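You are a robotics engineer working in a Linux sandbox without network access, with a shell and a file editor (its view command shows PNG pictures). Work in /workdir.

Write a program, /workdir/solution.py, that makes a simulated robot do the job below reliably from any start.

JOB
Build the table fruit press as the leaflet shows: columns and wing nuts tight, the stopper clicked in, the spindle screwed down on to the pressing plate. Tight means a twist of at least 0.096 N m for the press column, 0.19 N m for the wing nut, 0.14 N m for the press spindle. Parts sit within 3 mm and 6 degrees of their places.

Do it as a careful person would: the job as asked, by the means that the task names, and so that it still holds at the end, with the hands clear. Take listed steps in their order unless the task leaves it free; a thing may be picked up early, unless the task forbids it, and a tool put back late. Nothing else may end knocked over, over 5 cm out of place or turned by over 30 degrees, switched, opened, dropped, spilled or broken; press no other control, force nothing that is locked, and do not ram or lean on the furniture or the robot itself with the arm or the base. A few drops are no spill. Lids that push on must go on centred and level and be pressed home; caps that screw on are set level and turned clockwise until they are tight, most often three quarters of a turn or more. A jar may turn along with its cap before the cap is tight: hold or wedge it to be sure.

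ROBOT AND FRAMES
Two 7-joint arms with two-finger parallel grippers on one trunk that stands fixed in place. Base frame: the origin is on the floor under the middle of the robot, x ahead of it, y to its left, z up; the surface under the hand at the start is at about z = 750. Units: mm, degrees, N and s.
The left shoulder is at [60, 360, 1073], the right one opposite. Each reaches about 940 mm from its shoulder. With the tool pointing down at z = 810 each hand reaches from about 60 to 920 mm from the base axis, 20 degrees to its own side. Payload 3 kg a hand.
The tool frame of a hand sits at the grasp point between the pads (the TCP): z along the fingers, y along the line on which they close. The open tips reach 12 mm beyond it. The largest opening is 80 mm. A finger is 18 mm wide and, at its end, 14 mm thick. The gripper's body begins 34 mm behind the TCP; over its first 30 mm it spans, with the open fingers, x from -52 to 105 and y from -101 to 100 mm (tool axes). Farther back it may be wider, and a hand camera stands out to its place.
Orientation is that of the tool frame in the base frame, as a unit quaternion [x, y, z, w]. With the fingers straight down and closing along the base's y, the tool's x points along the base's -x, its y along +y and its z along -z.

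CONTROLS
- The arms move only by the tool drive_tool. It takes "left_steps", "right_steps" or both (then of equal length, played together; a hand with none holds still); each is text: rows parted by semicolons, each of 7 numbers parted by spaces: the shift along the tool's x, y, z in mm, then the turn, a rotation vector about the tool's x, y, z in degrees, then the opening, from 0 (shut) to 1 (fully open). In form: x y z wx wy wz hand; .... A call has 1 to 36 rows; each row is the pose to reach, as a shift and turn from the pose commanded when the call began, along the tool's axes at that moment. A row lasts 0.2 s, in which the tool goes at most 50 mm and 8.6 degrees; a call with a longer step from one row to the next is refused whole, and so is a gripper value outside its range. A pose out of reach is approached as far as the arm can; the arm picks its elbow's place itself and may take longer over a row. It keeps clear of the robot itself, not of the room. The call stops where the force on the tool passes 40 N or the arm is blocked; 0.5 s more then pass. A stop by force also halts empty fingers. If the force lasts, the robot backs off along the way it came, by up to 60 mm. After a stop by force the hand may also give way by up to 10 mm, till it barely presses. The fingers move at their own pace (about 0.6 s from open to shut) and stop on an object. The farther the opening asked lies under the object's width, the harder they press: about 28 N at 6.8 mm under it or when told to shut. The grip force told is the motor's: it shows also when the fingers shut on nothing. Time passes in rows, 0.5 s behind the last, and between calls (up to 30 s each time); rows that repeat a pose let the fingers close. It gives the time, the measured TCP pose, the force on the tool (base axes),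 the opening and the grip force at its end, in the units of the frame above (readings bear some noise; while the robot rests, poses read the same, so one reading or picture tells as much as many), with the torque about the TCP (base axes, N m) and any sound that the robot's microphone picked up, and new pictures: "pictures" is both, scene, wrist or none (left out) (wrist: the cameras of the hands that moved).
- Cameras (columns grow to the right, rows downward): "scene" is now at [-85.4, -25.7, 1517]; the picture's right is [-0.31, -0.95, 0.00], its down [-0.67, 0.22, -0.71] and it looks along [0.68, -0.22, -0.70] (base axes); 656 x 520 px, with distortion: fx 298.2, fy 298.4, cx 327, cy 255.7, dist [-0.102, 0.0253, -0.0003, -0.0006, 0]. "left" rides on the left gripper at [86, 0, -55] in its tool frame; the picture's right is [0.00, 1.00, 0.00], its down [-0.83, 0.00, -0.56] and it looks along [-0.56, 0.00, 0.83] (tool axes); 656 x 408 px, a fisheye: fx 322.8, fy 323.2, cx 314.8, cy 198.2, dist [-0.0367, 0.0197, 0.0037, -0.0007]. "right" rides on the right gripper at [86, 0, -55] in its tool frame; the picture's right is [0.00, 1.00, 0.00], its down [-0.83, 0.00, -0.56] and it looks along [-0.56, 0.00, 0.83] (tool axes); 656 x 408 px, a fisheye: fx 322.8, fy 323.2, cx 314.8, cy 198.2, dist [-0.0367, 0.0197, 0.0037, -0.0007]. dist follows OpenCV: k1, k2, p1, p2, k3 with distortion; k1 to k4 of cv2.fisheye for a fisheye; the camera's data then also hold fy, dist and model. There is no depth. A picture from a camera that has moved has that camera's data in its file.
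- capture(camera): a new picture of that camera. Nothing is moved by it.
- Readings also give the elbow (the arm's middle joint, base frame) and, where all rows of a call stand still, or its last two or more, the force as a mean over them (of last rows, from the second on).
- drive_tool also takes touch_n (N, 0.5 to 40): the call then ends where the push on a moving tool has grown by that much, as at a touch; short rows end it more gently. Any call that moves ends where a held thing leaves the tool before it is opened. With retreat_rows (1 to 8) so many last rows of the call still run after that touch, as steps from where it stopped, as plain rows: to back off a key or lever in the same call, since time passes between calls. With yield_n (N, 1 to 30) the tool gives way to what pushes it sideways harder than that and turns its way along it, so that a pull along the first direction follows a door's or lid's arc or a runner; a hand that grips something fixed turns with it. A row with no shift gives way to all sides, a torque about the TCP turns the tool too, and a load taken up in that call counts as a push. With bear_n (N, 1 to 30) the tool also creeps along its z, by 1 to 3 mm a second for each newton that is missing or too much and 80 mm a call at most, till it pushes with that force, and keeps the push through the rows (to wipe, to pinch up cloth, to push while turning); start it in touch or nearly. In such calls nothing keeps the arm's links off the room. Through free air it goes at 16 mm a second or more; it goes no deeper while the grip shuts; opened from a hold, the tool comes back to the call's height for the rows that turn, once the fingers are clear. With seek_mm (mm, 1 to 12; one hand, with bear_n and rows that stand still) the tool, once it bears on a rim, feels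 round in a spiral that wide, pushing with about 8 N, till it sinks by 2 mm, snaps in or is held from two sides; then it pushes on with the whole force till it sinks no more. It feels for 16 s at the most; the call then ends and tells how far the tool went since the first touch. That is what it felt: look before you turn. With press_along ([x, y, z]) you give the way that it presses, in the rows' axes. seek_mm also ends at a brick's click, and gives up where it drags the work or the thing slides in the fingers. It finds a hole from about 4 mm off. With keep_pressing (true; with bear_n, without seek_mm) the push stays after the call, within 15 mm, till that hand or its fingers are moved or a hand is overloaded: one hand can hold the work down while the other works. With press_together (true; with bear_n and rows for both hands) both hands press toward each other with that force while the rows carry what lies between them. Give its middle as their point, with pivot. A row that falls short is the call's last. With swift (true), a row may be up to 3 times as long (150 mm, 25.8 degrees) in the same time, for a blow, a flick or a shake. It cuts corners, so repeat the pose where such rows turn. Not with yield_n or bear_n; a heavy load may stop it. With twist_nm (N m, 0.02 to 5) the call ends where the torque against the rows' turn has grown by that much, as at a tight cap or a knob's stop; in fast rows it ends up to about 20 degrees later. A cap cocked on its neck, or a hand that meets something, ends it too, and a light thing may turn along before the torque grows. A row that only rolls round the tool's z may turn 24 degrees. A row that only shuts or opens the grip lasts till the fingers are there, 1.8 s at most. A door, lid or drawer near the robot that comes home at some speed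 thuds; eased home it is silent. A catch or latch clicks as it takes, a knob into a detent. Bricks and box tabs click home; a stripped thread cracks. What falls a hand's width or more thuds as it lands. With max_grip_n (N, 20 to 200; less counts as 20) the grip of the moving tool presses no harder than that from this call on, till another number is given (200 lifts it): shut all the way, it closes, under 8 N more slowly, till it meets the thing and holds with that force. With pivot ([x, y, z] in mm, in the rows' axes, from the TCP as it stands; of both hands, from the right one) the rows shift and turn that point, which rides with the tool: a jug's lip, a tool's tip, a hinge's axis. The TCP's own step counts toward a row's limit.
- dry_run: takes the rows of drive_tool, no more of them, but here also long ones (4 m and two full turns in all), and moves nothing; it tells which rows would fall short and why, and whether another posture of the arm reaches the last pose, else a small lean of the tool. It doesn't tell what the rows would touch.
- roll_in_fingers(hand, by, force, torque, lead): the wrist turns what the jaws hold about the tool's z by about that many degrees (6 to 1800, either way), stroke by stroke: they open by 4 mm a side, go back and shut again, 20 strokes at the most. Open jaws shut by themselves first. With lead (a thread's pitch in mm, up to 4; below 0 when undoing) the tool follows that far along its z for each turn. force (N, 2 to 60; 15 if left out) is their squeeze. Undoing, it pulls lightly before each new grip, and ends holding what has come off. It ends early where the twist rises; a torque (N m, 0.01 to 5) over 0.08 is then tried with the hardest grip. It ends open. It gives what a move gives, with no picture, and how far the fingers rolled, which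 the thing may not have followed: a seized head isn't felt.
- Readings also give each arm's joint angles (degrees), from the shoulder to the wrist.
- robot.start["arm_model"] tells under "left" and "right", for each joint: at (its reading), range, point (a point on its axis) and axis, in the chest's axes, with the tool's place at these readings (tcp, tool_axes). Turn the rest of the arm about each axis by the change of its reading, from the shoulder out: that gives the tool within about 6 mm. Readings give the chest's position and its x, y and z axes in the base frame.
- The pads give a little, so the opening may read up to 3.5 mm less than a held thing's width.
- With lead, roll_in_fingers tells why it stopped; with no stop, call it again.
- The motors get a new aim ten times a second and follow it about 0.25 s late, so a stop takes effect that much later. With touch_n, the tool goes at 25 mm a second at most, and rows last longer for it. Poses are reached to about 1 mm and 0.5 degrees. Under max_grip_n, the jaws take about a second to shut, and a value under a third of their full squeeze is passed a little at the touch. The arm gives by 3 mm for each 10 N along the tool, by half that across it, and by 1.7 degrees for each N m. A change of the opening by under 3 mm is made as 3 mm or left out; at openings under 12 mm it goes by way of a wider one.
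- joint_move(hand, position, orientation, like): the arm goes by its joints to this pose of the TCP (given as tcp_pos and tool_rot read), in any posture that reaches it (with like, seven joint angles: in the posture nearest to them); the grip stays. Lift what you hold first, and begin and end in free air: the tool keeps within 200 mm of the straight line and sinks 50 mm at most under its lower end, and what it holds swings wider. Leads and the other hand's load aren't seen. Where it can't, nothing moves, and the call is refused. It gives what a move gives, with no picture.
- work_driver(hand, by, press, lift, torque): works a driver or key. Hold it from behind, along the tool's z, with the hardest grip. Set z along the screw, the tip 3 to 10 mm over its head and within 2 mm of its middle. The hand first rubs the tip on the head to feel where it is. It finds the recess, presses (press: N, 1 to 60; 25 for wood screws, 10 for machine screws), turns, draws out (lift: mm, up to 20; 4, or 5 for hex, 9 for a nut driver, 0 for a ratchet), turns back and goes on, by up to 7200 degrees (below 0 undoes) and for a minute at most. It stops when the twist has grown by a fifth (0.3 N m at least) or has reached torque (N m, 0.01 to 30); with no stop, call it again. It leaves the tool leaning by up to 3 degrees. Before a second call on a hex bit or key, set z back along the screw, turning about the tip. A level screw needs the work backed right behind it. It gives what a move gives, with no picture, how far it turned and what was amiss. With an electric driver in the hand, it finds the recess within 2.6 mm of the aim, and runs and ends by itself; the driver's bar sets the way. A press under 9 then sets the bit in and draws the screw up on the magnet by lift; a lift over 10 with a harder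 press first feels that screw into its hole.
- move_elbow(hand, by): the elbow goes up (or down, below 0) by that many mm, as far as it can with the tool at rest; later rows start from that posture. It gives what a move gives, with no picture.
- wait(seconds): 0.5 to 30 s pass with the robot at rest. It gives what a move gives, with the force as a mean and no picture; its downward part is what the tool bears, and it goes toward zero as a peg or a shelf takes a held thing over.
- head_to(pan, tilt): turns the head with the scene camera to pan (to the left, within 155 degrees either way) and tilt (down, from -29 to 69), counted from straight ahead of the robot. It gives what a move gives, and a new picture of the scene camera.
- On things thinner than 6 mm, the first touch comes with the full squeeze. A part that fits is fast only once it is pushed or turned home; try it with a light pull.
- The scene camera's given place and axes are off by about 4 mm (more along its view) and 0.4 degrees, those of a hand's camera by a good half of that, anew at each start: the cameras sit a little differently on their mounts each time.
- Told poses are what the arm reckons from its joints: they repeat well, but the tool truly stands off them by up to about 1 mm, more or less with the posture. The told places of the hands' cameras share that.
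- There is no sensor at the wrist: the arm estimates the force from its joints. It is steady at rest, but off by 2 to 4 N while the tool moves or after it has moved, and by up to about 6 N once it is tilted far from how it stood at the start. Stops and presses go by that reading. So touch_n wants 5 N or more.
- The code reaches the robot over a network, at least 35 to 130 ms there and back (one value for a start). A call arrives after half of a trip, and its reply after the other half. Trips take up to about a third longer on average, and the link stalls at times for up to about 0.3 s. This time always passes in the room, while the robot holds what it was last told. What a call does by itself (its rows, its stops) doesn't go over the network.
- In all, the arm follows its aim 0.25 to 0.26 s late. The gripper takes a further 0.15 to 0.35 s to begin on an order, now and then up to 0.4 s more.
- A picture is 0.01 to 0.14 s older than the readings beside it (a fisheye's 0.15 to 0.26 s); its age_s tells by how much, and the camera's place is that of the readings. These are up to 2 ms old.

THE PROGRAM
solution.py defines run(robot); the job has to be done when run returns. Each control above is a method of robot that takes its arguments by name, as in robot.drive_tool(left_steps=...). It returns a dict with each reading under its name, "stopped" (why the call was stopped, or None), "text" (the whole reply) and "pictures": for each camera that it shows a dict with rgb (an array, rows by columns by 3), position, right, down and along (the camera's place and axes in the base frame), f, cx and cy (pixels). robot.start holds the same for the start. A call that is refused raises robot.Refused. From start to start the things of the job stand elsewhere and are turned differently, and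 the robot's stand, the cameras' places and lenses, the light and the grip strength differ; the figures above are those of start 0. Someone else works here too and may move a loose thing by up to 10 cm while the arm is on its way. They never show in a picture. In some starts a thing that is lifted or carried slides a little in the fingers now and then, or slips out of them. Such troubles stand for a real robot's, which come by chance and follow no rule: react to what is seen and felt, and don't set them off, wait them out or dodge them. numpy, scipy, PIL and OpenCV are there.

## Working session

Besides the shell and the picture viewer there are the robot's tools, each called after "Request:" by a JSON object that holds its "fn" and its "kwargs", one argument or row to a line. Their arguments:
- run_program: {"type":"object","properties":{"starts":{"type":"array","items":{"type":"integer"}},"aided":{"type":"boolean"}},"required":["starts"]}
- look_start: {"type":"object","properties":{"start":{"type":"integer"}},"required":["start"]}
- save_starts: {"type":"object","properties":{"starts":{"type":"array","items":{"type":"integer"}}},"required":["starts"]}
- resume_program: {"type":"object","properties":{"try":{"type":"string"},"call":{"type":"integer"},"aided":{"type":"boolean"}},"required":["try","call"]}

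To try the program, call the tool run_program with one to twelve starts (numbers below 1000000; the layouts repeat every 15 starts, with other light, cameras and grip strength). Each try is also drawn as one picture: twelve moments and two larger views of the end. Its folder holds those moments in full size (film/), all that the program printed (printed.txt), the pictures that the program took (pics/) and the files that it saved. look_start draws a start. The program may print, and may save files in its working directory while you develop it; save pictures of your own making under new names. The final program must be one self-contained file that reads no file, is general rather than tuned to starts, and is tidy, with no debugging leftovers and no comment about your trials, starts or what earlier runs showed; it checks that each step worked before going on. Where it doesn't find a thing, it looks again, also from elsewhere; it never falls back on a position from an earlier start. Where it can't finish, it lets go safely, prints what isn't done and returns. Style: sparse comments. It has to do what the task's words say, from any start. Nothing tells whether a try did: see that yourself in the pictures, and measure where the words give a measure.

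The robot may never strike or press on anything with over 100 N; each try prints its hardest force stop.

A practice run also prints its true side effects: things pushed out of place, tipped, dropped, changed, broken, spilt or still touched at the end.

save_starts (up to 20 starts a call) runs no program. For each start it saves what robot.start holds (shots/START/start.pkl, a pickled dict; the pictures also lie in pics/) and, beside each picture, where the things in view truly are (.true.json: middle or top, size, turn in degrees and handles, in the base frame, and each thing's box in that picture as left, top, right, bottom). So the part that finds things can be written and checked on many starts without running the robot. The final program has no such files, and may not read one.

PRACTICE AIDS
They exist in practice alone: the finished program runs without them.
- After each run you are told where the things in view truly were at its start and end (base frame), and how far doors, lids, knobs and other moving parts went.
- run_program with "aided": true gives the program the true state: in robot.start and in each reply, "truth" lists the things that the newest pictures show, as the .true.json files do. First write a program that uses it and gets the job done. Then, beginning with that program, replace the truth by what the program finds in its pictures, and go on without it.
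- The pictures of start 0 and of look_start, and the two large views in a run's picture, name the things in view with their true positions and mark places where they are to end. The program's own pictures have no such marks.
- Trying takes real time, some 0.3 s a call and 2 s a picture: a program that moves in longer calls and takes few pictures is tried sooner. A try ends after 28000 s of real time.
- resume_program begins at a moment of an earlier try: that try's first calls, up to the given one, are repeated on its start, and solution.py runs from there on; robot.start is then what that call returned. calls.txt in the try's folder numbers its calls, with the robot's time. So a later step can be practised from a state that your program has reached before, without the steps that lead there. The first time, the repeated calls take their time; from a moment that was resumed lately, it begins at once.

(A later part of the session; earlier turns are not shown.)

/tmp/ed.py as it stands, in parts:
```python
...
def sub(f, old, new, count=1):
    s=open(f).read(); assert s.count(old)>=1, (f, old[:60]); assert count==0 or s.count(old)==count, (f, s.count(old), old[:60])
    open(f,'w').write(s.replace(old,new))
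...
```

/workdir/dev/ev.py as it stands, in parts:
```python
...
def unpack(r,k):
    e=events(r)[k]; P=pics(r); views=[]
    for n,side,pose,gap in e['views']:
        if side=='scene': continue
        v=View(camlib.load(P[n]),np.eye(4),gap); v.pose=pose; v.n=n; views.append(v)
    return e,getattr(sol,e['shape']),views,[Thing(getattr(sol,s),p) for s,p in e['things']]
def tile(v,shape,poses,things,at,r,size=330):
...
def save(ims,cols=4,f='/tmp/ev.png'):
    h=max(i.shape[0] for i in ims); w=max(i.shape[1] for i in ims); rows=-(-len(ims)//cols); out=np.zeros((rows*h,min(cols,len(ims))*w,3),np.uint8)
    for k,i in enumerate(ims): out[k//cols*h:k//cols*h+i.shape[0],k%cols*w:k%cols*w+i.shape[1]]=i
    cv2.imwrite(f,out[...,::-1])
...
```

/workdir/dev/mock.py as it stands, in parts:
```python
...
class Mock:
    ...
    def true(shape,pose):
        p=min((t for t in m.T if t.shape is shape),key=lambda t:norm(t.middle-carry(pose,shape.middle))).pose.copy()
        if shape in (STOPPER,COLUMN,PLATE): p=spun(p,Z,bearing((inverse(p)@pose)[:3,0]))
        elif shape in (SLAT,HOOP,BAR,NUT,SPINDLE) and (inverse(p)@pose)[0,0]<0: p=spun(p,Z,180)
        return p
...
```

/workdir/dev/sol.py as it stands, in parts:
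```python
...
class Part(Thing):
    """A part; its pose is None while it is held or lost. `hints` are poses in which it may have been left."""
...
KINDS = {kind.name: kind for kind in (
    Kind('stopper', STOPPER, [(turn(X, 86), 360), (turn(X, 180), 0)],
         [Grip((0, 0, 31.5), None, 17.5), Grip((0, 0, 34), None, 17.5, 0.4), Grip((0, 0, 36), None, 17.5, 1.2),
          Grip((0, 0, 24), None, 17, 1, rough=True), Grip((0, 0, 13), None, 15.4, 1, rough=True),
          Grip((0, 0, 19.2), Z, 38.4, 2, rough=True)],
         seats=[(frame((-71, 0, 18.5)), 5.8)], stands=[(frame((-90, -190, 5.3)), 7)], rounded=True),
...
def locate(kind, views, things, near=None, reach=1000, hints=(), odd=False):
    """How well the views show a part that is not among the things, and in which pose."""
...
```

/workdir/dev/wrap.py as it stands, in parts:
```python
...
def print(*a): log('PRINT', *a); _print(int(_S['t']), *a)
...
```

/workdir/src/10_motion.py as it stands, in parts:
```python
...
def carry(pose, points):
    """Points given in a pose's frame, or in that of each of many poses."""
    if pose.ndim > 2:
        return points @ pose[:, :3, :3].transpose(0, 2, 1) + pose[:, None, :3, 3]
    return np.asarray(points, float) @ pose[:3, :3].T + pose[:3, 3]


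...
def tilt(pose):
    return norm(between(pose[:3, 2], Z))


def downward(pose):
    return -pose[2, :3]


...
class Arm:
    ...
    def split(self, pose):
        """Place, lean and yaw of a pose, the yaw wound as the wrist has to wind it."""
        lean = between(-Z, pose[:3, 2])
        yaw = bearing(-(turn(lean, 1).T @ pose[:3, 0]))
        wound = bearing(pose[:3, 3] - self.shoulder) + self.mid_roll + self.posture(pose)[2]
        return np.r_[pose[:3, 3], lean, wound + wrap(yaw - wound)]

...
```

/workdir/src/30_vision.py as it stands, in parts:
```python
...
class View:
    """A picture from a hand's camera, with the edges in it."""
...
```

```bash
cd /workdir; cat dev/mock.py; cat dev/wrap.py; cat dev/t21.py; cat mk.sh build.sh; cat dev/ed.py
```

```text
"""Kinematic stand-in for the robot with perfect sight: checks logic, row limits and collisions."""
from dl import *
import pickle, traceback, random
class Refused(Exception): pass
def depth(points,thing):
    p=carry(inverse(thing.pose),points); s=thing.shape
    p=p[((p>s.points.min(0)-1)&(p<s.points.max(0)+1)).all(1)]
    if not len(p): return -9
    return -((s.planes[...,:3]@p.T+s.planes[...,3:]).max(1)).min()
def grounded(p,g):
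    r=rested(p.kind,p.pose,g)
    if norm(rotvec(r[:3,:3]@p.pose[:3,:3].T))<6 and abs(r[2,3]-p.pose[2,3])<3: return r
    rise=g.rise(carry(p.pose,p.shape.points),-2); return moved(p.pose,rise*Z) if abs(rise)<2.5 else p.pose
class Mock:
    Refused=Refused
    def __init__(s,k,world=None,verbose=True,drops=0):
        s.start=pickle.load(open('/workdir/shots/%d/start.pkl'%k,'rb')); s.t=0; s.n=0; s.v=verbose; s.pics=0; s.drops=drops
        w=world or pickle.load(open('/workdir/dev/world%d.pkl'%k,'rb'))
        s.T=[Thing(sh,p) for sh,(n,p) in zip((BASE,BOARD,LABEL,TABLE,LEAFLET),w)]+[Part(KINDS[n],p) for n,p in w[5:]]
        for p in s.T[5:]: p.turned=0; p.pose=grounded(p,Relief(s.T[:5]))
        s.A={d:dict(pose=frame(s.start[d+'_tcp_pos'],Rotation.from_quat(s.start[d+'_tool_rot']).as_matrix()),gap=79.9,held=None) for d in('left','right')}
        s.model={d:Arm(s,d) for d in s.A}; s.hits={}
    def reply(s,stopped=None,**kw):
        r=dict(stopped=stopped,text='',time=s.t,**kw); s.n+=1
        for d,a in s.A.items():
            r[d+'_tcp_pos']=a['pose'][:3,3]; r[d+'_tool_rot']=Rotation.from_matrix(a['pose'][:3,:3]).as_quat(); r[d+'_finger_gap']=a['gap']; r[d+'_joint angles']=[0]*7
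            h=a['held']; r[d+'_ft_force']=[0,0,0]; r[d+'_ft_torque']=[0,0,.5 if h and h.kind.thread and h.turned>h.kind.thread.degrees else 0]
        return r
    def capture(s,camera):
        p=dict(s.start['pictures'][camera]); c=s.A[camera]['pose']@LENS; s.pics+=1
        p.update(position=c[:3,3],right=c[:3,0],down=c[:3,1],along=c[:3,2]); return dict(pictures={camera:p})
    def dry_run(s,**kw): return dict(text='every row is in reach')
    def joint_move(s,hand,position,**kw):
        s.t+=5; s.A[hand]['pose']=upright(position,0); print('   (joint move)'); return s.reply()
    def hole(s,p,pose):
        for host,hs in ((s.T[0],p.kind.seats),(s.T[1],p.kind.stands)):
            for l,d in hs:
                g=host.pose@l
                if norm((g-pose)[:2,3])<2 and tilt(pose)<8 and (pose-g)[2,3]<d+1: return g,host
        return None,None
    def drive_tool(s,swift=False,touch_n=None,bear_n=None,twist_nm=None,**kw):
        d='left' if 'left_steps' in kw else 'right'; a=s.A[d]; rows=[np.array(r.split(),float) for r in kw[d+'_steps'].split(';')]
        assert 1<=len(rows)<=36
        s.t+=.6; p0=a['pose']; prev=np.zeros(7); stop=None; heard=None
        for r in rows:
            dr=rotvec(turn(prev[3:6],1).T@turn(r[3:6],1)); lim=25.8 if swift else 24 if norm(dr[:2])<1e-3 else 8.6
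            if norm(r[:3]-prev[:3])>(150 if swift else 50) or norm(dr)>lim: raise Refused('row too long %s %s'%(r-prev,dr))
            prev=r
        if bear_n: s.t+=2; return s.reply(heard='snap' if bear_n>20 else None)
        for r in rows:
            s.t+=.2; goal=p0@nudge(r[:6]); start=a['pose']; rel=inverse(start)@goal; ch=np.r_[rel[:3,3],rotvec(rel[:3,:3])]
            o=r[6]*80; h=a['held']
            if h and o>a['gap']+1:
                g,host=s.hole(h,h.pose)
                if g is None:
                    rest=max((nearest_rest(h.kind,rs,downward(h.pose)) for rs,_ in h.kind.rests),key=lambda m:-m[2]@downward(h.pose))
                    rot=turn(between(h.pose[:3,:3]@-rest[2],-Z),1)@h.pose[:3,:3]; h.pose=frame(h.middle-rot@h.shape.middle,rot)
                    h.pose=moved(h.pose,Relief(s.T[:5]).rise(carry(h.pose,h.shape.points))*Z)
                elif not h.kind.thread or host is s.T[1]: h.pose=at_height(h.pose,g[2,3])
                a['held']=h=None
            if o==0 and not h and a['gap']>1:
                line=carry(start,np.outer(np.arange(-40,40,.5),Y)[:,None]+np.array([[x,0,z] for x in np.linspace(-8,8,9) for z in np.linspace(-5,11,9)]))
                line=line[abs(np.arange(-40,40,.5))<a['gap']/2]
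                for p in s.T[5:]:
                    if norm(p.middle-start[:3,3])<p.shape.radius+20:
                        ins=[i for i,l in enumerate(line) if depth(l,p)>0]
                        if ins: a['held']=h=p; a['hold']=inverse(start)@p.pose; a['gap']=(ins[-1]-ins[0]+1)*.5-.5
            if not h: a['gap']=o
            n=int(max(1,norm(ch[:3])/(.3 if touch_n else 12),norm(ch[3:])/6))
            for i in range(1,n+1):
                pose=start@nudge(ch*i/n)
                g,host=s.hole(h,h.pose) if h else (None,None)
                if h and h.kind.thread and host is s.T[0] and twist_nm:
                    th=h.kind.thread
                    if h.turned>th.degrees: stop='the torque grew'; break
                    h.turned+=ch[5]/n; h.pose=at_height(pose@a['hold'],g[2,3]-th.travel*h.turned/th.degrees)
                elif h:
                    new=pose@a['hold']
                    if touch_n and (new[2,3]<g[2,3] if g is not None else max(depth(carry(new,h.shape.points),t) for t in (s.T[1],s.T[3]))>.3): stop='touch on the row'; break
                    h.pose=new
                elif touch_n and max(depth(carry(pose,tips(a['gap'])),t) for t in s.T)>.3: stop='touch on the row'; break
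                a['pose']=pose
                if touch_n and i<n: continue
                far,bend,roll,_=s.model[d].posture(pose)
                if far>722 or bend>47 or abs(roll)>164: s.hit('reach',(int(far),int(bend),int(roll)),1)
                pts=carry(pose,np.r_[tips(a['gap']),BODY])
                for t in s.T:
                    if t is h or norm(t.middle-pose[:3,3])>t.shape.radius+220: continue
                    nm=t.kind.name if isinstance(t,Part) else 'fixed%d'%s.T.index(t)
                    s.hit('hand',nm,depth(pts,t))
                    if h and g is None: s.hit(h.kind.name,nm,depth(carry(h.pose,h.shape.points),t)-.5)
            if stop: break
            if h and swift and not twist_nm and s.drops and random.random()<s.drops:
                rot=turn(Z,random.uniform(0,360))@random.choice(h.kind.rests)[0]; h.pose=frame(h.middle-rot@h.shape.middle,rot)
                h.pose=moved(h.pose,Relief([t for t in s.T if t is not h]).rise(carry(h.pose,h.shape.points))*Z); a['held']=None; a['gap']=0
                print('   (dropped at',h.middle,')'); stop='the held thing left the tool'; break
        return s.reply(stop)
    def hit(s,a,b,dp):
        if dp>.4 and s.hits.get((a,b),-9)<s.n-3: s.hits[a,b]=s.n; print('   HIT',a,b,'%.1f'%dp,'call',s.n,[f.name for f in traceback.extract_stack() if f.filename.endswith('sol.py')][-4:])
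def patch(m):
    def true(shape,pose):
        p=min((t for t in m.T if t.shape is shape),key=lambda t:norm(t.middle-carry(pose,shape.middle))).pose.copy()
        if shape in (STOPPER,COLUMN,PLATE): p=spun(p,Z,bearing((inverse(p)@pose)[:3,0]))
        elif shape in (SLAT,HOOP,BAR,NUT,SPINDLE) and (inverse(p)@pose)[0,0]<0: p=spun(p,Z,180)
        return p
    def locate_(kind,views,things,near=None,reach=1000,hints=()):
        c=[t for t in m.T[5:] if t.kind is kind and all(norm(t.middle-o.middle)>9 for o in things if o.shape is t.shape) and (near is None or norm(t.middle-near)<reach)]
        return (.5,min(c,key=lambda t:0 if near is None else norm(t.middle-near)).pose.copy()) if c else (0,None)
    sol.fit=lambda shape,pose,*a,**k:true(shape,pose); sol.refit=lambda shape,pose,*a,**k:(.5,true(shape,pose))
    sol.slide=lambda shape,poses,*a:true(shape,poses[0]); sol.agreement=lambda *a:.5; sol.find_fingers=lambda v:0
    sol.imprint=lambda shape,*a:shape; sol.locate=locate_; sol.View.explain=lambda *a:0
_plan=Job.plan
def plan(s,part,**kw):
    t=time.time(); leg=_plan(s,part,**kw); m=vars(s.robot).get('r',s.robot)
    if leg and m.v:
        a,b=[leg.arm.split(p@leg.grasp.pose) for p in (leg.source,leg.goal.host.pose@leg.goal.local)]
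        print('%4d %-7s %s c%.1f %s %s lean%2.0f yaw%4.0f -> %s%s lean%2.0f yaw%4.0f grip%s o%d %.1fs'%(m.t,part.kind.name,leg.arm.side[0],leg.cost,'R' if leg.grasp.rough else ' ',a[:3].astype(int),norm(a[3:6]),a[6],'seat' if leg.goal.host is s.base else 'stand' if leg.goal.depth else 'spot',b[:3].astype(int),norm(b[3:6]),b[6],leg.grasp.pose[:3,3].round(),leg.grasp.opening-leg.grasp.width,time.time()-t))
    elif not leg: qprint('NO LEG',part.kind.name,str(part.middle))
    return leg
Job.plan=plan
def setup(k,**kw):
    m=Mock(k,**kw); patch(m); j=Job(m); j.take_stock(); return m,j
_pr=print; _last=[None]
def qprint(*a):
    if a not in _last[-2:]: _pr(*a)
    _last.append(a)
sol.print=qprint
if __name__=='__main__':
    for k in map(int,sys.argv[1:]):
        m=Mock(k); patch(m); t=time.time(); print('== layout',k); sol.run(m); print('sim',int(m.t),'calls',m.n,'pics',m.pics,'cpu',int(time.time()-t),'MB',__import__('resource').getrusage(0).ru_maxrss//1024)


# ======================= development wrapper (not part of the final program)
import resource as _rs, pickle as _pk, time as _tm, traceback as _tb
np.set_printoptions(suppress=True, precision=1, linewidth=200)
_LOG = open('log.txt', 'w', buffering=1); _EV = []; _S = dict(n=0, t=0, t0=_tm.time(), truth=None)
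_NAMES = {id(v): k for k, v in list(globals().items()) if isinstance(v, Shape)}
def log(*a): _LOG.write('%4d %6.1f ' % (_S['n'], _S['t']) + ' '.join(str(x) for x in a) + '\n')
_print = print
def print(*a): log('PRINT', *a); _print(int(_S['t']), *a)
class _Cap(BaseException): pass
class _Proxy:
    def __init__(s, r): s.r, s.start, s.Refused = r, r.start, r.Refused
    def __getattr__(s, name):
        def call(**kw):
            if _S['t'] > CAP: raise _Cap()
            who = [f.name for f in _tb.extract_stack()[:-1] if f.name not in ('drive', 'move', 'shift', 'w', '<module>')][-2:]
            try: r = getattr(s.r, name)(**kw)
            except s.Refused as e: _S['n'] += 1; log('  REFUSED', name, who, e, str(kw)[:600]); raise
            _S['n'] += 1; _S['t'] = r.get('time', _S['t'])
            side = 'left' if 'left_steps' in kw or 'left' in (kw.get('hand'), kw.get('camera')) else 'right'
            if name == 'capture': _S['truth'] = r.get('truth'); log('  .capture', side)
            elif name == 'dry_run': log('  .dry', side, r['text'][:230])
            else:
                q = frame(r[side + '_tcp_pos'], Rotation.from_quat(r[side + '_tool_rot']).as_matrix()); a = _S['job'].arms[side == 'left']
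                sp = a.split(q); rows = kw.get(side + '_steps', '').count(';') + 1
                log('  .%s %s/%s n%d' % (side[0], *who, rows), sp[:3], 'L%.0f Y%.0f' % (norm(sp[3:6]), sp[6]), 'g%.1f' % r[side + '_finger_gap'], 'F', np.array(r[side + '_ft_force']).round(), 'T%.2f' % r[side + '_ft_torque'][2],
                    'q', [int(x) for x in r[side + '_joint angles'][2::2]], (r['stopped'] or '')[:110], r.get('heard') or '', r.get('fingers rolled') or '')
            return r
        return call
def _pp(p): return 'None' if p is None else '%s t%.1f y%.0f' % (p[:3, 3], tilt(p), bearing(p[:3, 0]))
def _true(shape, pose):
    nm = _NAMES[id(shape)].lower(); c = carry(pose, shape.middle)
    ts = [t for t in _S['truth'] or [] if nm in t['name'] and norm(t['centre'] - c) < 150]
    if not ts: return ''
    t = min(ts, key=lambda t: norm(t['centre'] - c)); return '| est-true %s tilt %s' % (c - t['centre'], t['tilt'])
def _ev(tag, shape, views, things, p0, p1, score):
    _EV.append(dict(tag=tag, n=_S['n'], shape=_NAMES[id(shape)], views=[(getattr(v, 'n', 0), getattr(v, 'side', 'scene'), v.pose, v.gap) for v in views],
                    things=[(_NAMES[id(t.shape)], t.pose) for t in things], p0=p0, p1=p1, score=score))
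    log('EV%d' % (len(_EV) - 1), tag, _NAMES[id(shape)], '%.2f' % score, _pp(p1), '' if p0 is None or p1 is None else 'd%s r%s' % ((p1 - p0)[:3, 3], rotvec(p1[:3, :3] @ p0[:3, :3].T)), '' if p1 is None else _true(shape, p1))
def _caller(): return [f.name for f in _tb.extract_stack() if f.name != 'w'][-2]
_view, _slid, _locate, _fit, _agree, _still, _insp = Arm.view, slid, locate, fit, agreement, View.still_shows, Job.inspect
def w(s): v = _view(s); v.n, v.side = _S['n'], s.side; return v
Arm.view = w
def w(shape, pose, pads, view, price): r = _slid(shape, pose, pads, view, price); _ev('see_load', shape, [view], [], pose, r, price); return r
slid = w
def w(s, t, o): r = _still(s, t, o); log('still', r); return r
View.still_shows = w
def w(s, part, views):
    p0 = part.pose; _S['ag'] = []; r = _insp(s, part, views); _ev('inspect', part.shape, views, s.things(part), p0, part.pose, max(_S['ag'])); return r
Job.inspect = w
def w(kind, views, things, *a): r = _locate(kind, views, things, *a); _ev(_caller(), kind.shape, views, things, None, r[1], r[0]); return r
locate = w
def w(shape, pose, views, things, *a, **k):
    r = _fit(shape, pose, views, things, *a, **k); c = _caller()
    if c not in ('inspect', 'settle', '<listcomp>'): _ev('fit:' + c, shape, views, things, pose, r, 0)
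    return r
fit = w
def w(*a):
    r = _agree(*a); c = _caller()
    if c == 'measure_base': log('agreement %.2f' % r)
    _S.setdefault('ag', []).append(r)
    return r
agreement = w
def _trace(name):
    f = getattr(Job, name)
    def w(s, *a, **k):
        log('>', name, *[x.kind.name for x in a if isinstance(x, Part)]); r = f(s, *a, **k)
        if name == 'plan' and r:
            a, b = [r.arm.split(p @ r.grasp.pose) for p in (r.source, r.goal.host.pose @ r.goal.local)]
            log('LEG %s c%.1f %s %s L%.0f Y%.0f -> %s%s L%.0f Y%.0f grip%s w%.1f short%s' % (r.arm.side, r.cost, 'R' if r.grasp.rough else '', a[:3], norm(a[3:6]), a[6], 'seat' if r.goal.host is s.base else 'stand' if r.goal.depth else 'spot', b[:3], norm(b[3:6]), b[6], r.grasp.pose[:3, 3], r.grasp.width, r.grasp.short))
        if name in ('enter', 'confirm'): log('<', name, r, '' if name != 'enter' else 'left %.1f' % s.left_to_go(*a))
        if name == 'take_stock': log('lens', [(x.lens[:3, 3], rotvec(x.lens[:3, :3])) for x in s.arms])
        if name in ('mount', 'take_stock'): _pk.dump(_EV, open('events.pkl', 'wb')); log('real', int(_tm.time() - _S['t0']), 'cpu', int(_tm.process_time()), 'MB', _rs.getrusage(0).ru_maxrss // 1024)
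        return r
    setattr(Job, name, w)
for _n in 'take_stock make_room mount find plan pick put enter confirm screw screw_on click_in clear_round set_aside lay_down review'.split(): _trace(_n)
_init = Job.__init__
def w(s, r): _S['job'] = s; _init(s, r)
Job.__init__ = w
def stage(job, part):
    ready = []
    def step(part):
        if not part.in_stand: job.find(part)
        leg = job.plan(part)
        if not leg or leg.goal.host is job.base: ready.append(1)
        else: job.transfer(part, leg)
    for _ in range(6):
        if not ready: job.attempt(step, part)
_run = run
def run(robot):
    try: (script or _run)(_Proxy(robot))
    except _Cap: print('time cap')
    except Exception: log(_tb.format_exc()); print(_tb.format_exc()[-500:])
    _pk.dump(_EV, open('events.pkl', 'wb'))
CAP, script = 1400, None
import sys; sys.path.insert(0,'/workdir'); sys.path.insert(0,'/workdir/dev')
import os; os.chdir('/tmp')
import solution; sys.modules['sol']=solution
import mock
m=mock.Mock(int(sys.argv[1]),verbose=False); mock.patch(m); solution.run(m)
#!/bin/sh
# usage: mk.sh [script]  -> solution.py with the dev wrapper
cd /workdir; sh build.sh; cat dev/sol.py dev/wrap.py dev/lay.py $1 > solution.py; python3 -c "import solution"; rm -f log.txt
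#!/bin/sh
cd /workdir; cat src/[0-9]*.py > dev/sol.py
import re
def sub(f, old, new, count=1):
    s=open(f).read(); assert s.count(old)>=1, (f, old[:60]); assert count==0 or s.count(old)==count, (f, s.count(old), old[:60])
    open(f,'w').write(s.replace(old,new))
def between(f, a, b, new):
    s=open(f).read(); i=s.index(a); j=s.index(b,i+1) if b else len(s)
    open(f,'w').write(s[:i]+new+s[j:])
M,S,V,W,P,J=['/workdir/src/%s.py'%n for n in ('10_motion','20_shapes','30_vision','35_world','40_plan','50_job')]
```

```bash
cd /workdir/dev; python3 - <<'E'
from ed import *
f='/workdir/dev/mock.py'
sub(f,"near=None,reach=1000,hints=()):","near=None,reach=1000,hints=(),odd=False):")
sub(f,"; sol.refit=lambda shape,pose,*a,**k:(.5,true(shape,pose))","; sol.slid=lambda shape,pose,*a:pose; sol.View.still_shows=lambda *a:True")
sub(f,"sol.imprint=lambda shape,*a:shape; ","")
E
cd /workdir; sh build.sh; nproc; free -g | head -2; cd dev; for k in 1 3 5 6 9 13; do (timeout 550 python3 mock.py $k > /tmp/mock$k.txt 2>&1 &) ; done; sleep 200; tail -n 40 /tmp/mock1.txt; tail -n 3 /tmp/mock{3,5,6,9,13}.txt
```

```text
2
               total        used        free      shared  buff/cache   available
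Mem:               3           0           3           0           0           3
== layout 1
  47 stopper r c9.7   [ 803 -217  777] lean11 yaw  86 -> spot[ 788 -387  777] lean11 yaw -90 grip[-0.  7. 33.] o12 32.4s
  69 stopper r c5.4   [ 788 -392  777] lean26 yaw  90 -> seat[554 -56 817] lean60 yaw 150 grip[ 0.  7. 38.] o12 1.1s
 100 column  r c0.2   [ 615 -249  858] lean 0 yaw  45 -> seat[ 630 -164  898] lean 0 yaw  60 grip[ 0.  0. 97.] o12 0.2s
 149 column  r c0.2   [ 680 -249  858] lean 0 yaw  60 -> seat[630  45 898] lean 0 yaw  75 grip[ 0.  0. 97.] o12 0.3s
 204 slat    l c0.4   [608 312 846] lean 0 yaw -90 -> seat[580 -59 866] lean 0 yaw -90 grip[ 0.  0. 81.] o11 1.0s
 223 slat    l c0.4   [552 312 846] lean 0 yaw -90 -> seat[680 -59 866] lean 0 yaw -90 grip[ 0.  0. 81.] o11 0.5s
 240 slat    l c0.4   [608 266 846] lean 0 yaw -90 -> seat[590 -89 866] lean 0 yaw -54 grip[ 0.  0. 81.] o11 0.6s
 259 slat    l c0.4   [552 266 846] lean 0 yaw -90 -> seat[671 -89 866] lean 0 yaw-126 grip[ 0.  0. 81.] o11 0.6s
 278 slat    l c0.5   [608 220 846] lean 0 yaw -90 -> seat[590 -30 866] lean 0 yaw  54 grip[ 0.  0. 81.] o11 0.5s
 301 slat    r c0.8   [552 220 846] lean 0 yaw  90 -> seat[671 -30 866] lean 0 yaw 126 grip[ 0.  0. 81.] o11 0.7s
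 322 slat    r c1.1   [608 174 846] lean 7 yaw  90 -> seat[ 646 -107  866] lean 8 yaw  18 grip[ 0.  0. 81.] o11 0.4s
 341 slat    r c1.1   [552 175 849] lean15 yaw  90 -> seat[ 614 -107  869] lean15 yaw 162 grip[ 0.  1. 84.] o11 0.4s
 363 slat    l c1.3   [608 128 846] lean 7 yaw -90 -> seat[646 -12 866] lean 8 yaw-198 grip[ 0.  0. 81.] o11 0.6s
 382 slat    l c1.0   [552 127 846] lean 8 yaw -90 -> seat[614 -12 866] lean 7 yaw-162 grip[ 0. -0. 81.] o11 0.4s
 407 hoop    l c0.2   [755 299 777] lean 0 yaw -30 -> seat[560 -59 870] lean 0 yaw   0 grip[70.  0. 16.] o12 0.8s
 430 plate   r c0.3   [ 700 -500  844] lean 7 yaw  75 -> seat[630 -59 872] lean 8 yaw  60 grip[ 0.  0. 87.] o11 1.1s
 451 bar     r c3.2   [ 780 -131  787] lean 0 yaw  90 -> seat[ 630 -131  910] lean 0 yaw  90 grip[  0. -72.  16.] o12 1.2s
 471 nut     r c0.2   [ 677 -310  775] lean 0 yaw  88 -> seat[630  45 933] lean 0 yaw  90 grip[ 0.  0. 14.] o12 0.6s
 571 nut     r c0.2   [ 743 -300  775] lean 0 yaw  -5 -> seat[ 630 -164  933] lean 0 yaw  45 grip[ 0.  0. 14.] o12 0.6s
 670 spindle r c14.3 R [ 483 -429  776] lean 2 yaw  76 -> spot[ 512 -518  774] lean11 yaw -25 grip[ 5. -7. 46.] o12 12.7s
   HIT spindle fixed3 2.0 call 374 ['transfer', 'pick', 'fingers', 'drive']
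 690 spindle r c8.1 R [ 514 -517  766] lean26 yaw 150 -> stand[ 611 -357  808] lean60 yaw 120 grip[-0. -9. 46.] o12 0.6s
 708 spindle r c0.1   [ 615 -364  837] lean 0 yaw  30 -> seat[630 -59 972] lean 0 yaw  75 grip[ 0.  0. 75.] o12 0.2s
The press is built.
sim 796 calls 436 pics 111 cpu 183 MB 169
==> /tmp/mock3.txt <==
 726 spindle r c0.1   [ 615 -464  837] lean 0 yaw  15 -> seat[ 629 -160  972] lean 0 yaw  60 grip[ 0.  0. 75.] o12 0.1s
The press is built.
sim 810 calls 447 pics 115 cpu 194 MB 167

==> /tmp/mock5.txt <==
 757 spindle r c0.1   [ 714 -463  837] lean 0 yaw  15 -> seat[ 729 -158  972] lean 0 yaw  60 grip[ 0.  0. 75.] o12 0.1s
The press is built.
sim 840 calls 457 pics 116 cpu 195 MB 177

==> /tmp/mock6.txt <==
 707 spindle r c0.1   [ 615 -413  837] lean 0 yaw   0 -> seat[ 630 -108  972] lean 0 yaw  75 grip[ 0.  0. 75.] o12 0.4s
The press is built.
sim 791 calls 433 pics 111 cpu 167 MB 165

==> /tmp/mock9.txt <==
 679 spindle r c0.1   [ 614 -465  838] lean 0 yaw  15 -> seat[ 630 -160  973] lean 0 yaw  60 grip[ 0.  0. 75.] o12 0.5s
The press is built.
sim 762 calls 421 pics 107 cpu 132 MB 156

==> /tmp/mock13.txt <==
 696 spindle r c0.1   [ 664 -315  838] lean 0 yaw  45 -> seat[679 -10 973] lean 0 yaw  75 grip[ 0.  0. 75.] o12 0.3s
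The press is built.
sim 781 calls 421 pics 106 cpu 166 MB 183
```

```bash
cd /workdir/dev; cat t22.py t23.py t24.py t25.py ev.py lg.sh dl.py; ls ../runs | tail -30
```

```text
"""replays take_stock with the pictures of a run: python3 t22.py RUN K"""
from mock import *
import ev, resource, os
if os.environ.get("V"): import verb
class Replay(Mock):
    def __init__(s,run,k):
        Mock.__init__(s,k,world=pickle.load(open('/workdir/dev/world1.pkl','rb'))); s.files=list(ev.pics(run).values()); s.T=s.T[:5]; s.hit=lambda *a:0
    def capture(s,camera):
        f=s.files.pop(0); assert camera in f,(camera,f); return dict(pictures={camera:camlib.load(f)})
if __name__=='__main__':
    run=sys.argv[1]; k=int(run.split('start')[1])%15
    print('base',rss()); m=Replay(run,k); j=Job(m)
    _loc=sol.locate
    def loc(kind,*a):
        t=time.time(); r=_loc(kind,*a); print(kind.name,'%.2f'%r[0],None if r[1] is None else (r[1][:3,3],round(tilt(r[1]))),'%.1fs'%(time.time()-t),rss()); return r
    sol.locate=loc
    Job.find=lambda s,p:print("   -> find")
    t=time.time(); j.take_stock(); print('cpu',time.time()-t,rss())
    if len(sys.argv)>2:
        pickle.dump([(None,t.pose) for t in (j.base,j.board,j.fixed[3],j.fixed[4],j.leaflet)]+[(p.kind.name,p.pose) for p in j.parts if p.pose is not None],open('world%d.pkl'%k,'wb'))
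"""re-runs a locate event verbosely: python3 t23.py RUN EV [kind]"""
from ev import *
run,k=sys.argv[1],int(sys.argv[2]); e,shape,views,things=unpack(run,k)
kinds={v.shape:v for v in KINDS.values()}
def P(t):
    if t.shape not in kinds: return t
    p=Part(kinds[t.shape],t.pose); return p
things=[P(t) for t in things]; kind=KINDS[sys.argv[3]] if len(sys.argv)>3 else kinds[shape]
_g,_p=sol.guesses,sol.polish
def g(kind,at,*a):
    r=_g(kind,at,*a); print('at',at,['%.2f'%x[0] for x in r[:4]]); return r
def p(kind,pose,*a):
    r=_p(kind,pose,*a); print('    ',pose[:3,3],round(tilt(pose)),'->','%.2f'%r[0],r[1][:3,3],round(tilt(r[1])),round(bearing(r[1][:3,0]))); return r
sol.guesses,sol.polish=g,p
t=time.time(); r=locate(kind,views,things); print(r[0],time.time()-t)
"""pick-check scores: true pose against displaced ones"""
from ev import *
import collections
def near(shape,pose,view,things,mm):
    P,T,L=view.outline(shape,pose,view.blockers(things,carry(pose,shape.middle),shape.radius),300)
    if not len(P): return 0
    uv,n,s=view.across(P,T); w=L*s*~view.hidden[view.cell(uv)]
    gaps=view.gaps[(view.bin(n),*view.cell(uv))]/8
    return (w*(gaps<mm*view.focal[0]/norm(P-view.eye,axis=1))).sum()/(w.sum()+20)
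res=collections.defaultdict(list); rng=np.random.default_rng(0)
for d in sorted(glob.glob('/workdir/runs/014_*')):
    run=os.path.basename(d); E=events(run)
    for k,e in enumerate(E):
        if e['tag']!='fit:pick' or e['shape'] in ('SLAT','COLUMN'): continue
        e,shape,views,things=unpack(run,k); v=views[0]; v.explain(things)
        a=[near(shape,e['p1'],v,things,mm) for mm in (1,1.5,2)]; f=[]
        for ang in range(0,360,60):
            p=moved(e['p1'],35*heading(ang+20)); p=fit(shape,p,[v],things,(2,2,.01,.01,.01,4),frame(p[:3,3]),(6,4,3,2))
            f.append([near(shape,p,v,things,mm) for mm in (1,1.5,2)])
        res[e['shape']].append((run[-2:],k,np.array(a),np.median(f,0),np.max(f,0)))
for s,r in res.items():
    print(s)
    for x in sorted(r,key=lambda x:x[2][1])[:7]: print('   %s EV%d %s | false med %s max %s'%x)
"""in-hand slide detection, absolute model"""
from ev import *
import collections
def response(view):
    soft=cv2.GaussianBlur(view.rgb.astype(np.float32),(0,0),0.9)
    gx,gy=(cv2.Sobel(soft,cv2.CV_32F,*o,scale=0.125) for o in ((1,0),(0,1)))
    level=cv2.blur(soft.mean(2),(5,5))+40
    r=np.array([norm(gx*np.cos(a)+gy*np.sin(a),axis=2)/level for a in np.arange(BINS)*np.pi/BINS])
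    r=np.clip((r-0.6*np.roll(r,BINS//2,0))/SAT-0.2,0,1)
    return np.array([cv2.GaussianBlur(cv2.dilate(x,np.ones((2,2),np.uint8)),(0,0),0.6) for x in r])
SAT=0.03
def table(shape,pose,pads,view,R,angles,dxs,dzs):
    side=unit(np.cross(pads[:3,1],Z)); down=np.cross(pads[:3,1],side); down*=-np.sign(down[2])
    shifts=grid(dxs,dzs)@np.array([side,down,Z]); out=[]
    block=view.blockers([],carry(pose,shape.middle),shape.radius+15)
    for a in angles:
        p=spun(pads,Y,a)@inverse(pads)@pose
        P,T,L=view.outline(shape,p,block,400)
        if not len(P): out.append(np.zeros(len(shifts))); continue
        uv,n,s=view.across(P,T)
        sens=np.hypot(*[dot(view.project(P+d)-uv,n) for d in (side,down)])
        w=L*s*np.clip(sens/1.2,0,1)**2
        uv=view.project(P+shifts[:,None])
        out.append(((R[(view.bin(n),*view.cell(uv))]-0.3)*view.inside(uv))@w/(w.sum()+30))
    return np.array(out).reshape(len(angles),len(dxs),len(dzs)),shifts.reshape(len(dxs),len(dzs),3)
if __name__=='__main__':
  res=collections.defaultdict(list)
  angles=np.arange(-24,25,1.5); dxs=np.arange(-2.5,2.6,.5); dzs=np.arange(-13,13.1,.5)
  A,DX,DZ=np.meshgrid(angles,dxs,dzs,indexing='ij')
  for d in sorted(glob.glob('/workdir/runs/014_*')):
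    run=os.path.basename(d); E=events(run); first=True
    for k,e in enumerate(E):
        if e['tag']=='imprint': first=True
        if e['tag']!='see_load' or not first: continue
        first=False
        e,shape,views,things=unpack(run,k); v=views[0]; pads=v.told@inverse(LENS)@frame(3*Z); R=response(v)
        T,_=table(shape,e['p0'],pads,v,R,angles,dxs,dzs)
        def best(m):
            i=np.where(m,T,-9).argmax(); return T.flat[i],A.flat[i],DX.flat[i],DZ.flat[i]
        near=best((abs(A)<=1.5)&(abs(DZ)<=1.5)&(abs(DX)<=1.5))
        sl=best((abs(A)<=1.5)&(abs(DZ)>=3.5)&(abs(DX)<=1.5)); ro=best((abs(A)>=4.5)&(abs(DZ)<=1.5)&(abs(DX)<=1.5)); bo=best((abs(A)>=4.5)&(abs(DZ)>=3.5)&(abs(DX)<=1.5))
        res[e['shape']].append((run[-2:],k,*near,sl[0]-near[0],sl[3],ro[0]-near[0],ro[1],bo[0]-near[0],bo[1],bo[3]))
  for s,r in res.items():
    print(s,len(r),'median near %.2f slide %.2f rot %.2f both %.2f'%tuple(np.median([x[i] for x in r]) for i in (2,6,8,10)))
    for x in sorted(r,key=lambda x:-max(x[6],x[8],x[10]))[:8]: print('   %s EV%d near %.2f (a%.1f x%.1f z%.1f) | slide %+.2f z%.1f | rot %+.2f a%.0f | both %+.2f a%.0f z%.1f'%x)
"""python3 dev/ev.py RUN EV[:r] ...  -> /tmp/ev.png ; red = start pose, cyan = result"""
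import sys,pickle,re,os
sys.path.insert(0,'/workdir/dev')
from dl import *
def folder(r): return glob.glob('/workdir/runs/%s'%r)[0]
def pics(r):
    d=folder(r); caps=[int(l.split()[0]) for l in open(d+'/log.txt') if ' .capture ' in l or ' head_to' in l]
    fs=sorted(f for f in glob.glob(d+'/pics/*.png') if not os.path.basename(f).startswith('000_'))
    fs.sort(key=lambda f:int(os.path.basename(f).split('_')[0]))
    return dict(zip(caps,fs))
def events(r): return pickle.load(open(folder(r)+'/events.pkl','rb'))
def unpack(r,k):
    e=events(r)[k]; P=pics(r); views=[]
    for n,side,pose,gap in e['views']:
        if side=='scene': continue
        v=View(camlib.load(P[n]),np.eye(4),gap); v.pose=pose; v.n=n; views.append(v)
    return e,getattr(sol,e['shape']),views,[Thing(getattr(sol,s),p) for s,p in e['things']]
def tile(v,shape,poses,things,at,r,size=330):
    rp=r*323/norm(at-v.eye); s=size/2/rp; o=v.project(np.array(at,float))-rp
    im=cv2.warpAffine(np.float32(v.rgb),np.float32([[s,0,-o[0]*s],[0,s,-o[1]*s]]),(size,size),flags=cv2.INTER_CUBIC)
    im=np.ascontiguousarray((255*np.clip(im/255,0,1)**.8).astype(np.uint8))
    for pose,col in poses:
        if pose is None: continue
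        b=v.blockers(things,carry(pose,shape.middle),shape.radius)
        Pp,T,L=v.outline(shape,pose,b)
        for p,q in zip(v.project(Pp-T*.4),v.project(Pp+T*.4)):
            cv2.line(im,tuple(((p-o)*s*16).astype(int)),tuple(((q-o)*s*16).astype(int)),col,1,cv2.LINE_AA,4)
    return im
def save(ims,cols=4,f='/tmp/ev.png'):
    h=max(i.shape[0] for i in ims); w=max(i.shape[1] for i in ims); rows=-(-len(ims)//cols); out=np.zeros((rows*h,min(cols,len(ims))*w,3),np.uint8)
    for k,i in enumerate(ims): out[k//cols*h:k//cols*h+i.shape[0],k%cols*w:k%cols*w+i.shape[1]]=i
    cv2.imwrite(f,out[...,::-1])
if __name__=='__main__':
    ims=[]; run=None
    for a in sys.argv[1:]:
        if '_' in a: run=a; continue
        k,*r=a.split(':'); e,shape,views,things=unpack(run,int(k)); p=e['p1'] if e['p1'] is not None else e['p0']
        at=carry(p,shape.middle)
        for v in sorted([v for v in views if v.inside(v.project(at))],key=lambda v:norm(v.eye-at))[:int(r[1]) if len(r)>1 else 3]:
            im=tile(v,shape,[(e['p0'],(255,0,0)),(e['p1'],(0,255,255))],things,at,float(r[0]) if r and r[0] else shape.radius*1.3+14)
            cv2.putText(im,'%s EV%s n%d %.2f'%(run[-7:],k,v.n,e['score']),(3,14),0,.45,(0,255,0),1); ims.append(im)
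    save(ims)
#!/bin/sh
# lg.sh RUN from to  (call numbers)
awk -v a=${2:-0} -v b=${3:-99999} '$1>=a && $1<=b' runs/$1/log.txt | grep -v "\.capture\|every row is in reach" | sed 's/stopped in row \([0-9]*\) ([a-z]* hand): the /STOP\1 /; s/force on the tool changed by as much as was asked.*/touch/; s/torque grew by the amount asked.*/twist/; s/  */ /g; s/\[ /[/g; s/\. / /g; s/\.\]/]/g; s/-0 /0 /g' | cut -c1-${W:-170}
import sys; sys.path.insert(0,'/workdir/dev')
from sol import *
import sol
import camlib, glob, json, time
from camlib import sheet
np.set_printoptions(suppress=True,precision=2,linewidth=200)
def V(f,corr=None,gap=79.9):
    if not f.startswith('/'): 
        r,n=f.split(':'); f=glob.glob('/workdir/runs/%s/pics/%s_*.png'%(r,n))[0]
    d=camlib.load(f)
    if corr is None: corr=nudge(np.array(camlib.CAL0['left' if 'left' in f else 'right']))
    v=View(d,corr,gap); v.f=f; return v
def draw(v,things,at=None,r=60,size=400,occl=True,gamma=.8,others=[]):
    if at is None: s=size/408; o=np.zeros(2); W,H=int(656*s),size
    else:
        rp=r*323/norm(at-v.eye); s=size/2/rp; o=v.project(np.array(at,float))-rp; W=H=size
    im=cv2.warpAffine(np.float32(v.rgb),np.float32([[s,0,-o[0]*s],[0,s,-o[1]*s]]),(W,H),flags=cv2.INTER_CUBIC)
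    im=np.ascontiguousarray((255*np.clip(im/255,0,1)**gamma).astype(np.uint8))
    for t in things:
        b=v.blockers([x for x in things+others if x is not t],t.middle,t.shape.radius) if occl else None
        P,T,L=v.outline(t.shape,t.pose,b)
        for p,q in zip(v.project(P-T*.35),v.project(P+T*.35)):
            cv2.line(im,tuple(((p-o)*s*16).astype(int)),tuple(((q-o)*s*16).astype(int)),(0,255,255),1,cv2.LINE_AA,4)
    return im
C0=frame((630,-210,762))
011_start60
011_start75
011_start90
012_start0
012_start1
012_start2
013_start1
013_start10
013_start11
013_start12
013_start13
013_start14
013_start2
013_start3
013_start4
013_start5
013_start7
013_start8
014_start15
014_start16
014_start17
014_start19
014_start20
014_start22
014_start23
014_start25
014_start26
014_start27
014_start28
014_start29
```

```bash
cd /workdir/dev; cat > t26.py <<'E'
"""re-runs find events with the present code: python3 t26.py RUN:EV[:odd] ...  -> /tmp/ev.png"""
from ev import *
kinds={v.shape:v for v in KINDS.values()}
ims=[]
for a in sys.argv[1:]:
    run,k,*odd=a.split(':'); run=run if '_' in run else '014_start'+run
    e,shape,views,things=unpack(run,int(k))
    things=[Part(kinds[t.shape],t.pose) if t.shape in kinds else t for t in things]
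    near=carry(e['p1'],shape.middle) if e['p1'] is not None else None
    t=time.time(); sc,p=locate(kinds[shape],views,things,near,160,(),bool(odd))
    print(a,e['tag'],e['shape'],len(views),'old %.2f new %.2f'%(e['score'],sc),None if p is None else (p[:3,3],round(tilt(p)),np.round(downward(p),2)),'%.1fs'%(time.time()-t))
    if p is None: continue
    at=carry(p,shape.middle)
    for v in views[:2]:
        im=tile(v,shape,[(p,(0,255,255))],things,at,shape.radius*1.3+14,300); cv2.putText(im,'%s %.2f'%(a,sc),(3,14),0,.45,(0,255,0),1); ims.append(im)
save(ims,4)
E
python3 t26.py 15:46 17:117 16:9 16:14 25:51 26:41 19:122 27:29
```

```text
15:46 find SPINDLE 2 old 0.39 new 0.42 (array([ 542.59, -597.83,  763.19]), 83, array([-0.14, -0.98, -0.12])) 1.3s
17:117 find SPINDLE 2 old 0.34 new 0.32 (array([ 574.45, -258.58,  766.86]), 84, array([-0.15, -0.98, -0.1 ])) 12.2s
16:9 find SPINDLE 2 old 0.18 new 0.30 (array([ 471.46, -472.57,  753.92]), 76, array([ 0.46, -0.86, -0.25])) 5.5s
16:14 find SPINDLE 12 old 0.29 new 0.41 (array([ 471.94, -472.33,  753.87]), 75, array([ 0.44, -0.86, -0.26])) 1.7s
25:51 find SPINDLE 2 old 0.23 new 0.26 (array([ 533.86, -215.86,  770.83]), 96, array([ 0.11, -0.99,  0.11])) 8.4s
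26:41 find SPINDLE 2 old 0.43 new 0.37 (array([ 860.04, -425.61,  760.06]), 79, array([ 0.18, -0.96, -0.19])) 1.2s
19:122 find SPINDLE 2 old 0.33 new 0.35 (array([ 522.46, -582.26,  783.34]), 108, array([-0.18, -0.94,  0.3 ])) 1.2s
27:29 find SPINDLE 2 old 0.34 new 0.33 (array([ 493.26, -250.78,  766.81]), 86, array([-0.16, -0.98, -0.07])) 2.3s
```

View /tmp/ev.png

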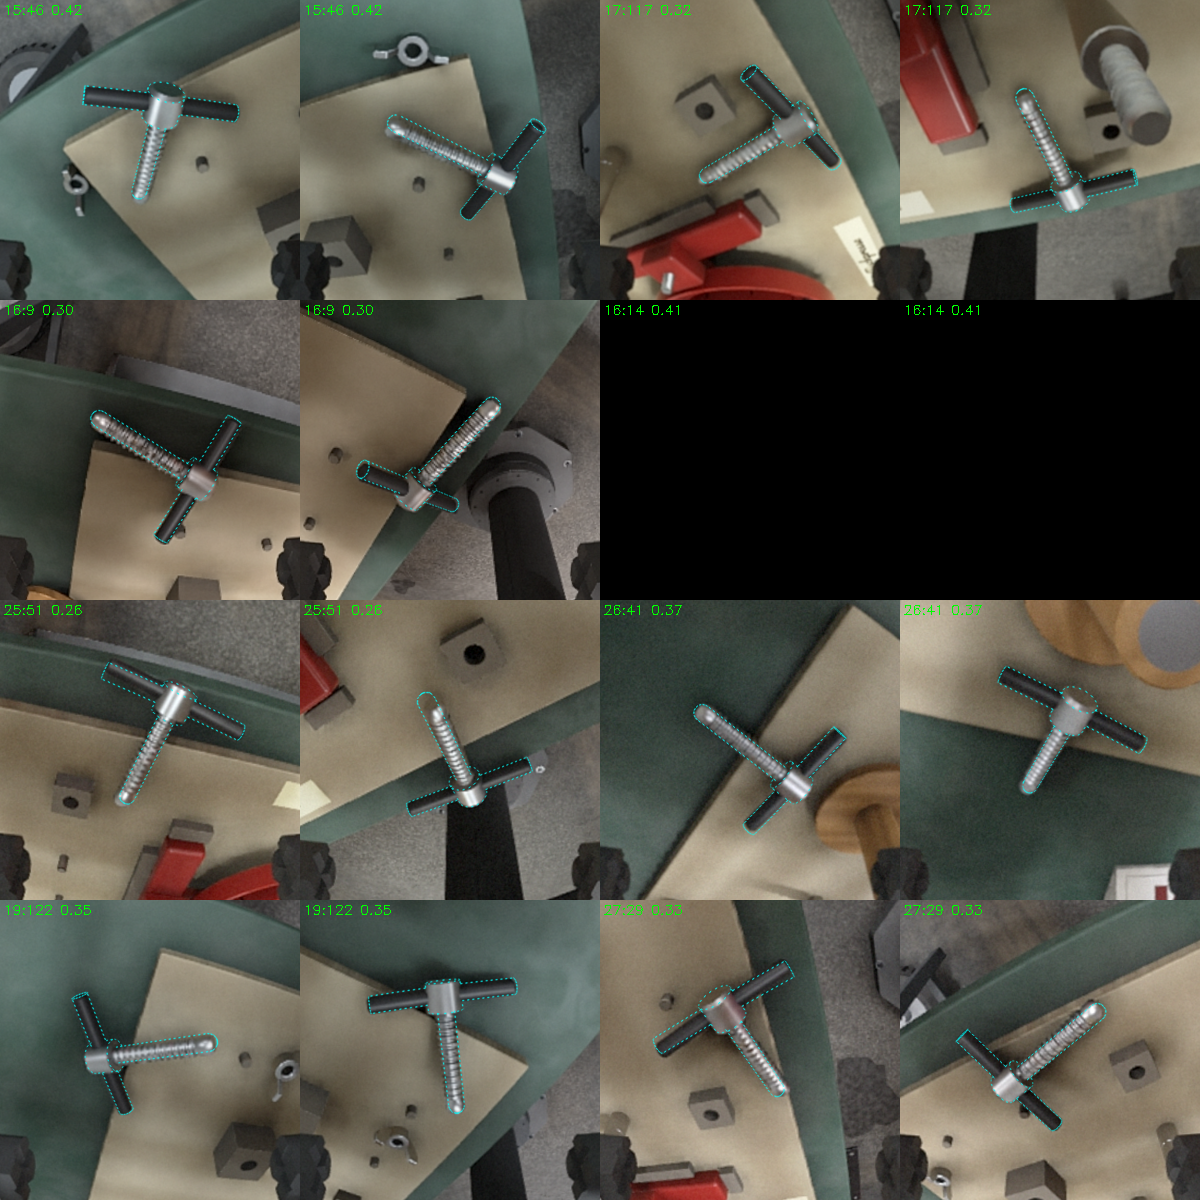

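```bash
cd /workdir/dev; python3 t23.py 014_start25 51 2>&1 | head -30; grep -n "EV5[0-9] " ../runs/014_start25/log.txt | cut -c1-200; python3 t26.py 25:53 | cut -c1-200
```

```text
at [ 486.91 -206.24  749.7 ] ['0.29', '0.27', '0.26', '0.26']
at [ 486.91 -206.24  761.58] ['0.32', '0.32', '0.31', '0.30']
     [ 525.02 -210.31  768.81] 101 -> 0.26 [ 533.86 -215.86  770.83] 96 -99
at [ 491.4  -210.73  764.51] ['0.31', '0.30', '0.30', '0.29']
     [ 527.88 -222.75  771.31] 100 -> 0.16 [ 528.78 -219.5   767.62] 97 -104
at [ 491.4  -210.73  764.89] ['0.34', '0.28', '0.28', '0.28']
     [ 528.32 -222.75  768.53] 95 -> 0.15 [ 510.78 -221.32  805.92] 129 -105
at [ 564.5 -186.3  761.7] ['0.17', '0.13', '0.12', '0.12']
at [ 560.01 -154.88  778.29] ['0.11', '0.10', '0.10', '0.10']
     [ 537.14 -186.35  775.57] 86 -> 0.02 [ 535.3  -185.46  788.3 ] 86 142
at [ 560.01 -154.88  774.6 ] ['0.13', '0.11', '0.09', '0.09']
     [ 532.03 -180.59  765.82] 77 -> 0.04 [ 529.87 -179.43  785.97] 86 130
at [ 568.98 -159.37  784.27] ['0.10', '0.10', '0.10', '0.10']
     [ 561.41 -121.14  782.77] 88 -> 0.03 [ 562.41 -119.97  781.93] 86 10
at [ 470.17 -162.49  749.7 ] ['0.19', '0.18', '0.17', '0.17']
at [ 470.17 -171.47  764.02] ['0.23', '0.22', '0.21', '0.21']
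     [ 478.26 -133.41  761.3 ] 86 -> 0.14 [ 476.81 -132.65  762.34] 86 -11
at [ 470.17 -171.47  759.39] ['0.22', '0.22', '0.22', '0.21']
     [ 478.6  -133.41  758.09] 88 -> 0.14 [ 476.81 -132.65  762.34] 86 -11
at [ 474.66 -171.47  758.9 ] ['0.23', '0.22', '0.21', '0.20']
     [ 483.17 -133.41  758.33] 89 -> 0.15 [ 482.32 -132.46  760.04] 94 -12
at [571.88 127.94 779.2 ] ['0.15', '0.15', '0.15', '0.14']
at [594.33 127.94 784.44] ['0.15', '0.15', '0.14', '0.14']
     [555.63 123.88 781.72] 86 -> 0.12 [554.07 121.54 781.41] 88 100
at [571.88 127.94 784.35] ['0.15', '0.14', '0.13', '0.13']
     [538.19 147.39 781.63] 86 -> 0.09 [533.64 137.38 777.15] 79 62
at [589.84 123.45 785.84] ['0.17', '0.16', '0.16', '0.15']
     [551.29 127.77 781.77] 84 -> 0.16 [544.45 122.29 784.49] 86 82
at [564.37 174.82 779.2 ] ['0.12', '0.12', '0.11', '0.11']
at [ 668.48 -148.04  761.7 ] ['0.20', '0.20', '0.19', '0.18']
420: 288  434.6 EV50 inspect NUT 0.34 [ 632.2 -165.4  913.1] t0.6 y41 d[-0.1  0.1  0.2] r[ 0.2 -0.6 34.6] 
431: 294  440.8 EV51 find SPINDLE 0.23 [ 528.4 -219.7  772.4] t99.5 y-104  
441: 303  455.5 EV52 find SPINDLE 0.20 [ 528.3 -220.3  773.8] t101.1 y-105  
480: 341  496.1 EV53 find SPINDLE 0.24 [ 530.5 -220.   773.8] t101.2 y-101  
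489: 349  519.6 EV54 find SPINDLE 0.21 [ 529.8 -209.6  767.1] t97.7 y-95  
25:53 find SPINDLE 12 old 0.24 new 0.25 (array([ 530.48, -220.13,  773.95]), 102, array([ 0.18, -0.96,  0.2 ])) 12.9s
```

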